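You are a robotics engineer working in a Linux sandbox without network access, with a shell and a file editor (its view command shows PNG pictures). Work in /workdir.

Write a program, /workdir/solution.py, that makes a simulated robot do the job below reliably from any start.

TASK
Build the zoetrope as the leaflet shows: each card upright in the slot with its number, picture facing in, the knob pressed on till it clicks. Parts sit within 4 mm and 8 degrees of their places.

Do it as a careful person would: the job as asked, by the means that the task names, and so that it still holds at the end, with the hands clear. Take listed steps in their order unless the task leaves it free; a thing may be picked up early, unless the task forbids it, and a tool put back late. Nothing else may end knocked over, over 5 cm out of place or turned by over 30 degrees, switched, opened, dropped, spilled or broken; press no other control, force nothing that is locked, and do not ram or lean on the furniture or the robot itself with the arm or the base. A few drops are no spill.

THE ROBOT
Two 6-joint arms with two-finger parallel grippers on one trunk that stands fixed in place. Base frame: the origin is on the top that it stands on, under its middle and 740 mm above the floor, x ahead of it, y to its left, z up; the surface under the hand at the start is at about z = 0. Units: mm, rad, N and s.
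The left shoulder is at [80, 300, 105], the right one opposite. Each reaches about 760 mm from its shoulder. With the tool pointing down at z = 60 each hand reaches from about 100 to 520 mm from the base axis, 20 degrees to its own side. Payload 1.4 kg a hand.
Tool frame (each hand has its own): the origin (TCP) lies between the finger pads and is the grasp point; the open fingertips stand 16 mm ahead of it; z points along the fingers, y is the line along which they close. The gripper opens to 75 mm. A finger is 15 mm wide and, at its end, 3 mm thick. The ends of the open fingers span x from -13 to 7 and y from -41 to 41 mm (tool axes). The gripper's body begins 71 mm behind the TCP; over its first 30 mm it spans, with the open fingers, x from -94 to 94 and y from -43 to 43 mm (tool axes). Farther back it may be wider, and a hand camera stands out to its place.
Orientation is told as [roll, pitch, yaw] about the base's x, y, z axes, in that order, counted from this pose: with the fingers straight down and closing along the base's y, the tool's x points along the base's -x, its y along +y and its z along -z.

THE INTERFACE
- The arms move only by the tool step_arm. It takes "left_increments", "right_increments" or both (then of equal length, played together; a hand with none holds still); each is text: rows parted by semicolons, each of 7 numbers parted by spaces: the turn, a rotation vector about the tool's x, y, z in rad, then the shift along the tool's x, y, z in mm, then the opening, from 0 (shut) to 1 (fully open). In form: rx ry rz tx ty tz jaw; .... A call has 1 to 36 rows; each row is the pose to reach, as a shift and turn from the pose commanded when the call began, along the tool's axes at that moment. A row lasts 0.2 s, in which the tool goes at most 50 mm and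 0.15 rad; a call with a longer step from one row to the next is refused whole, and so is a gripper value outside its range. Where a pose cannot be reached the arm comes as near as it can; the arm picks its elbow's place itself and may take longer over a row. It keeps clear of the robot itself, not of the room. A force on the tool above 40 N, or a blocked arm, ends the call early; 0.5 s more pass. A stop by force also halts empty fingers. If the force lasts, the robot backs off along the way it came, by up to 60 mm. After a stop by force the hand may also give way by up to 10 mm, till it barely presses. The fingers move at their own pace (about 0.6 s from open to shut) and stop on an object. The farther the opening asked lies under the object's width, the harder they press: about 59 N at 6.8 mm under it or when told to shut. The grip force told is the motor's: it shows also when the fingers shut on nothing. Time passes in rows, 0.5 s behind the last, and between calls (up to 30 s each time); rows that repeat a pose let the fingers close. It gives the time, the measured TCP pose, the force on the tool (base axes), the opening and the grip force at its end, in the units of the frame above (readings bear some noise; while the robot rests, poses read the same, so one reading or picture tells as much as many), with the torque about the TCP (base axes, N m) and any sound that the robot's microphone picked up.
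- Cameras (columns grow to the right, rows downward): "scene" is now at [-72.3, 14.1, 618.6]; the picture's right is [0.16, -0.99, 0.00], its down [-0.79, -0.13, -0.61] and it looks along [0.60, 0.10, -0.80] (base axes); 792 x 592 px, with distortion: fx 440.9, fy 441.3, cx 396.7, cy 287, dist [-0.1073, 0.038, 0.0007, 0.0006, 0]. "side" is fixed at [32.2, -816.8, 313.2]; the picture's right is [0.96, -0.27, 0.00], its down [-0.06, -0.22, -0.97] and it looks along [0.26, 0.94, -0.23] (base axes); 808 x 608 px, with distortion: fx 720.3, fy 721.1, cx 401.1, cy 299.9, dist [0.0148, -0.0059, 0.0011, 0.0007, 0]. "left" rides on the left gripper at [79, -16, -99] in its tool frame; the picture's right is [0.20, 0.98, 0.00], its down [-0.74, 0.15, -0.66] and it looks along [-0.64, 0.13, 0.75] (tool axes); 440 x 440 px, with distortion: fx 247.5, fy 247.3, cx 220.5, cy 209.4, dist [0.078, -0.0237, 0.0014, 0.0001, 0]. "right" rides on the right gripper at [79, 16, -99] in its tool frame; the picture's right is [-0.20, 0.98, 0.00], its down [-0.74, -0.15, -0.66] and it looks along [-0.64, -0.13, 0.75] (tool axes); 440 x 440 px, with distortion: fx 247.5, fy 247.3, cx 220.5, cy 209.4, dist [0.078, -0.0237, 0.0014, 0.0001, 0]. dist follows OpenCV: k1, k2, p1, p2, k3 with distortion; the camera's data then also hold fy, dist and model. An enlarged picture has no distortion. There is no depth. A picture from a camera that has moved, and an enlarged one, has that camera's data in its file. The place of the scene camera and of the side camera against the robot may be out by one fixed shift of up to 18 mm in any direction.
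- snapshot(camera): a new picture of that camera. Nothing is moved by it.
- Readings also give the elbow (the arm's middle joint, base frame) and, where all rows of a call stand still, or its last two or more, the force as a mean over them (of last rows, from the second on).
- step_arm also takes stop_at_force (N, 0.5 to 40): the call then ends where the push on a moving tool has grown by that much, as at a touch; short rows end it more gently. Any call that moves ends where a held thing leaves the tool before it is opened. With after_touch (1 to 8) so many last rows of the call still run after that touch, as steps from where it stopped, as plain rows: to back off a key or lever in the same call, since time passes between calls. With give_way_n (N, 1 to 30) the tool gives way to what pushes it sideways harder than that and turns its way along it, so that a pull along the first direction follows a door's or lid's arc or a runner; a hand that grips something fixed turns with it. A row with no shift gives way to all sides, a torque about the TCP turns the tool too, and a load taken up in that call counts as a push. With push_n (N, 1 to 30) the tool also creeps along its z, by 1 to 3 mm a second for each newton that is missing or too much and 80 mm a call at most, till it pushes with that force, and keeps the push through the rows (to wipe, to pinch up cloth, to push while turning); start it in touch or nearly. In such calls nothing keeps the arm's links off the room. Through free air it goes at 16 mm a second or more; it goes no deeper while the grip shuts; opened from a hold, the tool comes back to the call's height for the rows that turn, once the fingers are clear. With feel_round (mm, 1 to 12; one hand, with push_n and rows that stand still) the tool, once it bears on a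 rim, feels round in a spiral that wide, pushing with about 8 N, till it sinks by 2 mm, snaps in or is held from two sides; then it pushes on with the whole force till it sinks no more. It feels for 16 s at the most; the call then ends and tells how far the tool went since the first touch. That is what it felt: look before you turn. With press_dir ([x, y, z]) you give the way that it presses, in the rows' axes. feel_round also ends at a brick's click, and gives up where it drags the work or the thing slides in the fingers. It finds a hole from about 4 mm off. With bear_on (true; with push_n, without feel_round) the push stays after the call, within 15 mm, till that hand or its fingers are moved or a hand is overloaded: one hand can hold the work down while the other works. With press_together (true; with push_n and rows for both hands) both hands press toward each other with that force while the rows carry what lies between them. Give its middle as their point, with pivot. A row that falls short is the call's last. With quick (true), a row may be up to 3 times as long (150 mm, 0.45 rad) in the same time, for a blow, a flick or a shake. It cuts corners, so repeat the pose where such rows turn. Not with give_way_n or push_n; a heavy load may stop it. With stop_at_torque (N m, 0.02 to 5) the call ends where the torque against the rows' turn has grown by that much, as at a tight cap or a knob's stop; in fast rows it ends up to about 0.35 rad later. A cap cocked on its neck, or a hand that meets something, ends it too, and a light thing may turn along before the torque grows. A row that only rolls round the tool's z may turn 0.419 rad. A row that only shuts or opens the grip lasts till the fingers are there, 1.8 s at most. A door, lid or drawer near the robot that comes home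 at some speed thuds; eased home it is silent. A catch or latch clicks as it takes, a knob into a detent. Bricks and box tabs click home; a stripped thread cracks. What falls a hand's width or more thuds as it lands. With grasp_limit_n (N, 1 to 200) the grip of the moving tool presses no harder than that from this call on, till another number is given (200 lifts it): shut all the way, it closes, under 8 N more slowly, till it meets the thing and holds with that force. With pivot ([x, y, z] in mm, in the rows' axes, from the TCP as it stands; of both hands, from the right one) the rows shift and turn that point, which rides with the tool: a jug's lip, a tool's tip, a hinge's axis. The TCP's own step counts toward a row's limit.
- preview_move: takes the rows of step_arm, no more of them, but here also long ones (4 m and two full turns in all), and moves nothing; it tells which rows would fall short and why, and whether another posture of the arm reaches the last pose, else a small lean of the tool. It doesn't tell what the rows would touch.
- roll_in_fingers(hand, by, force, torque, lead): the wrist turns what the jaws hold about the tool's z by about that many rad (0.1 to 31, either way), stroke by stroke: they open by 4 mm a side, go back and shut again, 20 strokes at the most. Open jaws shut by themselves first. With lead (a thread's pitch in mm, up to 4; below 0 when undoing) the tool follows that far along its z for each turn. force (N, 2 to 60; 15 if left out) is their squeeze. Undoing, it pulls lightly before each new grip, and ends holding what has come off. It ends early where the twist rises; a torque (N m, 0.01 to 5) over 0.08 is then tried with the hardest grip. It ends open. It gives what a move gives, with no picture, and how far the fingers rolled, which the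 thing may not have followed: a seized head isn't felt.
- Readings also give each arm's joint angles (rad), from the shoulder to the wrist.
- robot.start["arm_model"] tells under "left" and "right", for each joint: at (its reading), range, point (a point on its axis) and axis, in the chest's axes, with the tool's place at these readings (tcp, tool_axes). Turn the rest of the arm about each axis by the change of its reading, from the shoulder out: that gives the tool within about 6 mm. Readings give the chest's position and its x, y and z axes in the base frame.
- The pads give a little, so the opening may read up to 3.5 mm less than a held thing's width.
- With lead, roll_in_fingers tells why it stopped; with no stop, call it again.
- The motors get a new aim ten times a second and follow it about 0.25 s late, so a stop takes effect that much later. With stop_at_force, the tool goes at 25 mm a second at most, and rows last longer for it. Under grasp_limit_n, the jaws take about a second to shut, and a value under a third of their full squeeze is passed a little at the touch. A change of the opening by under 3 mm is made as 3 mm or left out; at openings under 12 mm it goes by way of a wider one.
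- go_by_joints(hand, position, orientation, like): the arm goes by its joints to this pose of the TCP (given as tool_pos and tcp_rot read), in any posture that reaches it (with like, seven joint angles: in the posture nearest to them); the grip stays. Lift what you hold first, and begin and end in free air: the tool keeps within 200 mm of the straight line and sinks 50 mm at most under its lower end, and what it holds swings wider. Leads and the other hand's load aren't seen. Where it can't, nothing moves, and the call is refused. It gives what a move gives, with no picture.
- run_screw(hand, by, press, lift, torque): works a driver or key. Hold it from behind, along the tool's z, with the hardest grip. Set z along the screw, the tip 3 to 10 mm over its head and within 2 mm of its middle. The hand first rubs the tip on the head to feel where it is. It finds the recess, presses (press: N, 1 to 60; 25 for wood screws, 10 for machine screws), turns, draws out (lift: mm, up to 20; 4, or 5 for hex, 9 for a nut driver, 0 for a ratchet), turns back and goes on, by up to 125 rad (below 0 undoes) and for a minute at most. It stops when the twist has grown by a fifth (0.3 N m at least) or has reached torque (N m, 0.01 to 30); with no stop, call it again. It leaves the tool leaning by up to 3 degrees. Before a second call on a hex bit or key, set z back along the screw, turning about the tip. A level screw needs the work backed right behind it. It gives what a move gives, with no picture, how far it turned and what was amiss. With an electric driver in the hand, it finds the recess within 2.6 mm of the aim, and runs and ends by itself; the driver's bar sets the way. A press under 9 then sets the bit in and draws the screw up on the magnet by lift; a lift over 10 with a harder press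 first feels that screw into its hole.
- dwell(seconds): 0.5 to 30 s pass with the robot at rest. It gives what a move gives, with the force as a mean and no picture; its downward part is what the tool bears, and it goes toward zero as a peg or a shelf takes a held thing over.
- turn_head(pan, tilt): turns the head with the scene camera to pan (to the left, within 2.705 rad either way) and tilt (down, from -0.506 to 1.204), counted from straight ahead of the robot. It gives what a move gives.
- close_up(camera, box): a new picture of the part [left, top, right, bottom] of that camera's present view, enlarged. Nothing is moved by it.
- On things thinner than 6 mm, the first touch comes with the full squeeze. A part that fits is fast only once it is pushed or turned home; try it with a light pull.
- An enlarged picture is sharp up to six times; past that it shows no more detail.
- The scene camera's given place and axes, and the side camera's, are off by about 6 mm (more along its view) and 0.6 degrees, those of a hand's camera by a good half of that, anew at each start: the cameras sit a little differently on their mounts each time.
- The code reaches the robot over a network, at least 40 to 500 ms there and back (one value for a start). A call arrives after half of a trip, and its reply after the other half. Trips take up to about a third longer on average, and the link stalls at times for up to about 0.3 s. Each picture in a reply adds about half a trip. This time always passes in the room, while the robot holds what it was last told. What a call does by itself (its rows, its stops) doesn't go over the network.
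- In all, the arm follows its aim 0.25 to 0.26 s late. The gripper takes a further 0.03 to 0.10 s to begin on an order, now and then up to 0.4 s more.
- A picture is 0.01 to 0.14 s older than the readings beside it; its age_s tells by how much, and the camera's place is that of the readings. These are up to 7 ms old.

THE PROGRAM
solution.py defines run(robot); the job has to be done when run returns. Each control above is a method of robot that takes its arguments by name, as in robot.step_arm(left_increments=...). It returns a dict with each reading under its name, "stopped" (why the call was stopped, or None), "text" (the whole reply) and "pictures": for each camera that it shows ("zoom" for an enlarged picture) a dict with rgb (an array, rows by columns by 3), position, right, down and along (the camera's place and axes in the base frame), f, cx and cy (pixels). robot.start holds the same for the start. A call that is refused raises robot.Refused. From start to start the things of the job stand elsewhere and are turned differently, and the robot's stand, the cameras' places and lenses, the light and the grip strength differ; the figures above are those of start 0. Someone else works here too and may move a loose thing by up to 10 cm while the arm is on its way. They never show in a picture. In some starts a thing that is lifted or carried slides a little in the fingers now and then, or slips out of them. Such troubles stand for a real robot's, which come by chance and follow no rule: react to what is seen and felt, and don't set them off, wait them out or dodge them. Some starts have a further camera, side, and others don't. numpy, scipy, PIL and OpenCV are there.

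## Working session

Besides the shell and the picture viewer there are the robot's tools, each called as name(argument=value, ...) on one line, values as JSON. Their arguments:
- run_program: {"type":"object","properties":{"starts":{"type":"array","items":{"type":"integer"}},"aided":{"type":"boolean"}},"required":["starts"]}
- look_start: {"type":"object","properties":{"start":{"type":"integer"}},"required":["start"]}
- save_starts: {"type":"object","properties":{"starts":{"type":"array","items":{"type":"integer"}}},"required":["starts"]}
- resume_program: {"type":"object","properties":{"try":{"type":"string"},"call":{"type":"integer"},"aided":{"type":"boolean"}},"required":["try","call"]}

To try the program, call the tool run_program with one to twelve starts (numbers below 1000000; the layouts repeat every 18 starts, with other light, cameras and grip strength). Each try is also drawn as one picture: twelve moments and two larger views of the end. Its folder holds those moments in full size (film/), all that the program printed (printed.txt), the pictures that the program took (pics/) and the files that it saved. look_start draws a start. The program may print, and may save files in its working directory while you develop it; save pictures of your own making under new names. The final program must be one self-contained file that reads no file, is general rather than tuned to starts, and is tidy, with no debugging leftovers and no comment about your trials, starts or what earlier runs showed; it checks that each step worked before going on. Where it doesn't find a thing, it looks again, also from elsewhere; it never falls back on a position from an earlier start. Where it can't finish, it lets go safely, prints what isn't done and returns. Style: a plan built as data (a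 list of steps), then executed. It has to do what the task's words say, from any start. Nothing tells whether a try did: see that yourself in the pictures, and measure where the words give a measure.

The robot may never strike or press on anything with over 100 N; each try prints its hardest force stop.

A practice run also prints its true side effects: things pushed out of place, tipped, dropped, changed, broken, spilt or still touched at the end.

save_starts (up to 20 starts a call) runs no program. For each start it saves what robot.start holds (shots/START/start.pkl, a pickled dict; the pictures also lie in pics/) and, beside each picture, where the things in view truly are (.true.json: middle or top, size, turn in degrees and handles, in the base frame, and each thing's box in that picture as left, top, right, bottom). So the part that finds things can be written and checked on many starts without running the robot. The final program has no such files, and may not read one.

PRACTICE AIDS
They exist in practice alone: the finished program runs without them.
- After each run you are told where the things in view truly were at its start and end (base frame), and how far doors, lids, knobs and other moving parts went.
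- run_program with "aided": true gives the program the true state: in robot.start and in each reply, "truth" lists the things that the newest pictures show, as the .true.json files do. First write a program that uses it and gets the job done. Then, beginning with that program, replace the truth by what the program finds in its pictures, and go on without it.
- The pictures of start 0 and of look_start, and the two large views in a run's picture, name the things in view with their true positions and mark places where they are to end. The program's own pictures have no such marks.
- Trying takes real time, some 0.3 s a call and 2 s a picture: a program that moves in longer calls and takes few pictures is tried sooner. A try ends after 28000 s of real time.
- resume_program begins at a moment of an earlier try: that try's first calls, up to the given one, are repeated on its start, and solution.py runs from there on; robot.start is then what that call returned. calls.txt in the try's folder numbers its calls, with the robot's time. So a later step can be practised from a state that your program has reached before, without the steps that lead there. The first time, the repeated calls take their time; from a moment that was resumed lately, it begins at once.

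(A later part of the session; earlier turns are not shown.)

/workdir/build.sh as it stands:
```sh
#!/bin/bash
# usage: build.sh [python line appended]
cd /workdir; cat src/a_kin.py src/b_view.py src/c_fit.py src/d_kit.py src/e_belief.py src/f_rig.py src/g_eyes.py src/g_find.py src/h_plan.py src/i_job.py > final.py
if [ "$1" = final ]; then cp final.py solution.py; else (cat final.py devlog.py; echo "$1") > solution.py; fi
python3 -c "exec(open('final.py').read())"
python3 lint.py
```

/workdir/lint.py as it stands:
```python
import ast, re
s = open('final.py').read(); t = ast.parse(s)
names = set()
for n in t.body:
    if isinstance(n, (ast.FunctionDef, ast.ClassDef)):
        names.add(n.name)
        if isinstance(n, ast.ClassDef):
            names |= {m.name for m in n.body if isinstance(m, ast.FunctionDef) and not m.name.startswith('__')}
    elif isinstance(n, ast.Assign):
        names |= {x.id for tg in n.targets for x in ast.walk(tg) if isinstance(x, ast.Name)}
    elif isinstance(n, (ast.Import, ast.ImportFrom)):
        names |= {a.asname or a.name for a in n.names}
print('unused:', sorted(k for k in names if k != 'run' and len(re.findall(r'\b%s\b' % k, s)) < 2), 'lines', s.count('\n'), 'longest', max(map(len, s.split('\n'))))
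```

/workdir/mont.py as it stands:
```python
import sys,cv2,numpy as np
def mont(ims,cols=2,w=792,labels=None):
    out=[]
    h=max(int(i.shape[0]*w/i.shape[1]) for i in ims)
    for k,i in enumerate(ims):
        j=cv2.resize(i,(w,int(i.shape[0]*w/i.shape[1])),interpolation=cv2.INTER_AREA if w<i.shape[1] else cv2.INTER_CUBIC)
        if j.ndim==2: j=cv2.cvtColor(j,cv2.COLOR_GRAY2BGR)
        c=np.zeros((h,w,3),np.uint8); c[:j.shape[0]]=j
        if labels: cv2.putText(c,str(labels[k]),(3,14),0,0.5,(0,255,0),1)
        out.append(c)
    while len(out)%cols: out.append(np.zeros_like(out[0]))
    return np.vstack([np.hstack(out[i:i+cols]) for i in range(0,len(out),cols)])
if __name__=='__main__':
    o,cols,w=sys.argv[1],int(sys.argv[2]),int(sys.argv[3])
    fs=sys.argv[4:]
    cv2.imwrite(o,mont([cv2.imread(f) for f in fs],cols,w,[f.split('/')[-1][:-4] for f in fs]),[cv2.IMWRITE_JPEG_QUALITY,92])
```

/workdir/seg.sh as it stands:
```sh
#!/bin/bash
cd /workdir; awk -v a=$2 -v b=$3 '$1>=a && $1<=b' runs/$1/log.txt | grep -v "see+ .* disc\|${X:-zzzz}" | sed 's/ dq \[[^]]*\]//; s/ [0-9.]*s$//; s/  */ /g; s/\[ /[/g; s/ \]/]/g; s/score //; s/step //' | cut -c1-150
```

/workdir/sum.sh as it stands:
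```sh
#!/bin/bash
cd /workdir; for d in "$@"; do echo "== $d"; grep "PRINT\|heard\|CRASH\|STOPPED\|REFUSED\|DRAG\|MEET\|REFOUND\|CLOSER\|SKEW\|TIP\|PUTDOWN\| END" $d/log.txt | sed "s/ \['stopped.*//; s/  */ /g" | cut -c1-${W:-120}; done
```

```bash
cd /workdir && sed -n 140,251p src/d_kit.py; ./build.sh "SKIP=[*range(8,21),24]"
```

```text
            shape.line((1.5 * s, 16 * t, 0), (1.5 * s, 16 * t, water), EX * s, EY * t, (ANY, ANY, NONE))
        shape.painted((-1.5, 12 * s - 3.5, water), (-1.5, 12 * s + 3.5, water), -EX, DARK)
    shape.pitch = 0.6
    for t, s in product((-1, 1), repeat=2):
        z = CARD_HEIGHT * (s > 0)
        shape.line((-0.9, 16 * t, z), (0.9, 16 * t, z), EY * t, EZ * s, (SLATE, SLATE, NONE))
    shape.solids.append(Solid(block((-1.5, 1.5), (-16, 16), (0, CARD_HEIGHT))))
    return shape


def board_shape():
    """The board that the kit lies on; its origin is the middle of its top."""
    shape = Shape(4.0)
    for k in range(4):
        x, y = BOARD_HALF[::-1] if k % 2 else BOARD_HALF
        shape.line((x, -y, 0), (x, y, 0), EZ, EX, (BUFF, NONE, NONE), rot(EZ * k * math.pi / 2))
        shape.line((x, -y, -BOARD_THICK), (x, y, -BOARD_THICK), EX, -EZ, (BUFF, NONE, NONE), rot(EZ * k * math.pi / 2))
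    shape.solids.append(Solid(block(*np.outer(BOARD_HALF, (-1, 1)), (-BOARD_THICK, 0))))
    return shape


def plain_shape(*lumps):
    shape = Shape(1.0)
    shape.solids = [Solid(corners) for corners in lumps]
    return shape


# Bounds on a colour, as logarithms against the table's: brightness, red over green, green over blue.
BOARD_TONE = np.array([0.13, 0.07, 0.2])
BLACKISH = ((-9, -0.75), (-0.22, 0.24), (-0.3, 0.45))
REDDISH = ((-9, 0), (0.62, 9), (-0.3, 0.6))
GOLDEN = ((-1.5, 9), (-0.12, 0.48), (0.42, 9))
BROWNISH = ((-9, -0.5), (0.2, 0.8), (0.02, 0.65))
WHITISH = ((-0.3, 9), (-0.15, 0.15), (-0.15, 0.16))
BLUISH = ((-2.2, 0.1), (-9, -0.17), (-0.6, 0.3))


@dataclass(frozen=True)
class Part:
    shape: Shape
    colour: tuple
    patch: float            # width of its coloured patch, seen from above
    width: float            # across the grip
    grip: float             # height of the grip over the foot
    height: float
    seat: float = 0.0       # height of the foot over the stand's, once built in
    reversible: bool = False
    recess: float = 0.0     # height of the bore's mouth over the foot
    weight: float = 0.1
    period: float = 2 * math.pi


PARTS = {
    "stand": Part(stand_shape(), BLACKISH, 100, 6, 0, SPINDLE_TIP),
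    "collar": Part(bush_shape(GOLD, 11.85, 12, 3.5), GOLDEN, 22, 23.8, 9, 12, seat=26, reversible=True, weight=0.3),
    "disc": Part(disc_shape(), REDDISH, 140, 28, 22, 34, seat=38, weight=1.5),
    "sleeve": Part(bush_shape(DARK, 8.92, 32.8, 3.2), BLACKISH, 22, 18, 19, 32.8, seat=72, reversible=True),
    "ring": Part(ring_shape(), REDDISH, 150, 25.6, 19.5, 24, seat=98.5, recess=5.4, weight=0.6, period=2 * math.pi / 3),
    "washer": Part(bush_shape(ANY, 9.92, 7.8, 3.3, (1, 2)), WHITISH, 18, 20, 5.5, 7.8, seat=122.5, reversible=True),
    "knob": Part(knob_shape(), BROWNISH, 24, 25, 19.5, 25, seat=130.5),
    **{name: Part(card_shape(n), BLUISH, 22, CARD_THICK, 51, CARD_HEIGHT) for name, n in zip(CARDS, NUMBERS)},
}
BOARD, ANY_CARD = board_shape(), card_shape()
HOLDER = plain_shape(block((-6, 6), (-13, 0, 13), (0, 10)))
PEG = plain_shape(rod((0, 0, 0), (0, 0, 9), 2.5))
PEG_PLACES = ((-110, 175, 0), (-110, 110, 0), (-125, 45, 0), (100, 350, 0))
LEAFLET = plain_shape([(175 + 0.56 * z + x, y, z - 10) for x in (0, 4) for y in range(-230, 231, 20) for z in range(0, 281, 20)])
ARM_BASE = plain_shape(block((-45, 0, 45), (-100, -50, 0, 50, 100), (0, 8)), rod((0, 0, 0), (0, 0, 135), 50, 7))


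# ---------------------------------------------------------------- the hands (tool frame)

SIDES = {"left": 1, "right": -1}
CAMERAS = ("scene", *SIDES)
FULL_OPENING = 75.0
PAD, FINGERTIP = np.array([-0.5, 0.0, 11.5]), block((-6.7, 5.4), [0], [17.2])
LINKS = [plain_shape(rod((0, 0, -30), (0, 0, length + 30), r, 9)) for length, r in ((UPPER, 42), (FORE, 55), (WRIST, 42))]


def other(side):
    return "left" if side == "right" else "right"


@lru_cache(maxsize=200)
def hand_shape(width):
    shape = plain_shape(block((-105, -50, 5), (-43, 0, 43), (-95, -62)), rod((-44, 0, -95), (-44, 0, -190), 33, 3))
    levels = ((17.2, -6.7, 2.8), (-10, -30.4, 7.7), (-35, -54, 18.1), (-62, -97, 35))
    for s in (-1, 1):
        def at(x, y, z):
            return np.array([x, s * (width / 2 + y), z])
        cues = (DARK, DARK, NONE)
        shape.line(at(4.43, -0.2, 16.68), at(-5.71, -0.2, 16.68), -s * EY, EZ, cues)
        shape.line(at(-6.71, -0.2, 16.68), at(-39.2, 1.18, -20), -s * EY, (-1, 0, 1), cues)
        shape.line(at(5.43, 3.2, 15), at(5.43, 7.65, -9.8), EX, (0, s, 0.2), cues)
        shape.line(at(5.43, 7.65, -9.8), at(5.43, 18.1, -35), EX, (0, s, 0.5), cues)
        shape.line(at(5.43, -0.2, 15), at(5.43, 1.18, -20), EX, -s * EY, cues)
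        for pair in zip(levels, levels[1:]):
            shape.solids.append(Solid([at(x, y, z) for z, back, thick in pair for x in (back, 5.43) for y in (0.6 - 0.04 * z, thick)]))
    return shape


@lru_cache(maxsize=200)
def hand_balls(side, width):
    """Balls (x, y, z, radius) round the fingers, the gripper and the camera."""
    finger = np.array([(-1.5, 0, 10, 10), (1, 0, -22, 17), (-33, 6, -26, 14), (-64, 15, -59, 19), (3, 27, -59, 9)]) + (0, width / 2, 0, 0)
    half, s = np.vstack([finger, (-82, 27, -69, 22), (-14, 23, -77, 16)]), SIDES[side]
    return np.vstack([half, half * (1, -1, 1, 1), (-44, 0, -120, 35), (82, -18 * s, -115, 19), (38, -2 * s, -118, 17)])


def camera_shape(side):
    y = -17 * SIDES[side]
    return plain_shape(block((72, 104), (y - 13, y + 13), (-131, -99)), rod((87, y, -125), (-17, 0, -135), 8, 5))
unused: [] lines 2617 longest 152
```

run_program(starts=[59,62], aided=true)

```text
start 59: the program ran to its end; ended at 321 s after 194 calls; force stops 0; side effects: none; picture: runs/031_start59/film.png
truly, at the start (base frame, mm): bearing collar middle [204.0, 230.0, 16.0], turned 178.0 degrees; slotted disc middle [242.0, 418.0, 27.0], turned 13.0 degrees; spacer sleeve middle [498.0, 348.0, 26.0], turned 100.0 degrees; picture card middle [260.0, -105.0, 41.0], turned -90.0 degrees; picture card middle [260.0, -177.0, 41.0], turned -90.0 degrees; picture card middle [260.0, -249.0, 41.0], turned -90.0 degrees; picture card middle [260.0, -321.0, 41.0], turned -90.0 degrees; picture card middle [355.0, -105.0, 41.0], turned -90.0 degrees; picture card middle [355.0, -177.0, 41.0], turned -90.0 degrees; picture card middle [355.0, -249.0, 41.0], turned -90.0 degrees; picture card middle [355.0, -321.0, 41.0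], turned -90.0 degrees; picture card middle [450.0, -105.0, 41.0], turned -90.0 degrees; picture card middle [450.0, -177.0, 41.0], turned -90.0 degrees; picture card middle [450.0, -249.0, 41.0], turned -90.0 degrees; picture card middle [450.0, -321.0, 41.0], turned -90.0 degrees; top ring middle [435.0, 220.0, 22.0], turned -90.0 degrees
truly, at the end (base frame, mm): bearing collar middle [360.0, 30.0, 42.0], turned 133.0 degrees; slotted disc middle [360.0, 30.0, 65.0], turned -90.0 degrees; spacer sleeve middle [360.0, 30.0, 98.0], turned 55.0 degrees; picture card middle [260.0, -105.0, 41.0], turned -90.0 degrees; picture card middle [260.0, -177.0, 41.0], turned -90.0 degrees; picture card middle [260.0, -249.0, 41.0], turned -90.0 degrees; picture card middle [260.0, -321.0, 41.0], turned -90.0 degrees; picture card middle [355.0, -105.0, 41.0], turned -90.0 degrees; picture card middle [355.0, -177.0, 41.0], turned -90.0 degrees; picture card middle [355.0, -249.0, 41.0], turned -90.0 degrees; picture card middle [355.0, -321.0, 41.0], turned -90.0 degrees; picture card middle [450.0, -105.0, 41.0], turned -90.0 degrees; picture card middle [450.0, -177.0, 41.0], turned -90.0 degrees; picture card middle [450.0, -249.0, 41.0], turned -90.0 degrees; picture card middle [450.0, -321.0, 41.0], turned -90.0 degrees; top ring middle [360.0, 30.0, 120.0], turned -90.0 degrees

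start 62: the program ran to its end; ended at 273 s after 207 calls; force stops 0; side effects: none; picture: runs/031_start62/film.png
truly, at the start (base frame, mm): bearing collar middle [211.0, 63.0, 16.0], turned 43.0 degrees; slotted disc middle [240.0, 392.0, 27.0], turned 68.0 degrees; spacer sleeve middle [415.0, 392.0, 26.0], turned -122.0 degrees; picture card middle [260.0, -105.0, 41.0], turned -90.0 degrees; picture card middle [260.0, -177.0, 41.0], turned -90.0 degrees; picture card middle [260.0, -249.0, 41.0], turned -90.0 degrees; picture card middle [260.0, -321.0, 41.0], turned -90.0 degrees; picture card middle [355.0, -105.0, 41.0], turned -90.0 degrees; picture card middle [355.0, -177.0, 41.0], turned -90.0 degrees; picture card middle [355.0, -249.0, 41.0], turned -90.0 degrees; picture card middle [355.0, -321.0, 41.0], turned -90.0 degrees; picture card middle [450.0, -105.0, 41.0], turned -90.0 degrees; picture card middle [450.0, -177.0, 41.0], turned -90.0 degrees; picture card middle [450.0, -249.0, 41.0], turned -90.0 degrees; picture card middle [450.0, -321.0, 41.0], turned -90.0 degrees; top ring middle [435.0, 220.0, 22.0], turned -90.0 degrees
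truly, at the end (base frame, mm): bearing collar middle [360.0, 30.0, 42.0], turned 12.0 degrees; slotted disc middle [360.0, 30.0, 65.0], turned -45.0 degrees; spacer sleeve middle [360.0, 30.0, 98.0], turned 177.0 degrees; picture card middle [260.0, -105.0, 41.0], turned -90.0 degrees; picture card middle [260.0, -177.0, 41.0], turned -90.0 degrees; picture card middle [260.0, -249.0, 41.0], turned -90.0 degrees; picture card middle [260.0, -321.0, 41.0], turned -90.0 degrees; picture card middle [355.0, -105.0, 41.0], turned -90.0 degrees; picture card middle [355.0, -177.0, 41.0], turned -90.0 degrees; picture card middle [355.0, -249.0, 41.0], turned -90.0 degrees; picture card middle [355.0, -321.0, 41.0], turned -90.0 degrees; picture card middle [450.0, -105.0, 41.0], turned -90.0 degrees; picture card middle [450.0, -177.0, 41.0], turned -90.0 degrees; picture card middle [450.0, -249.0, 41.0], turned -90.0 degrees; picture card middle [450.0, -321.0, 41.0], turned -90.0 degrees; top ring middle [360.0, 30.0, 120.0], turned -165.0 degrees
```

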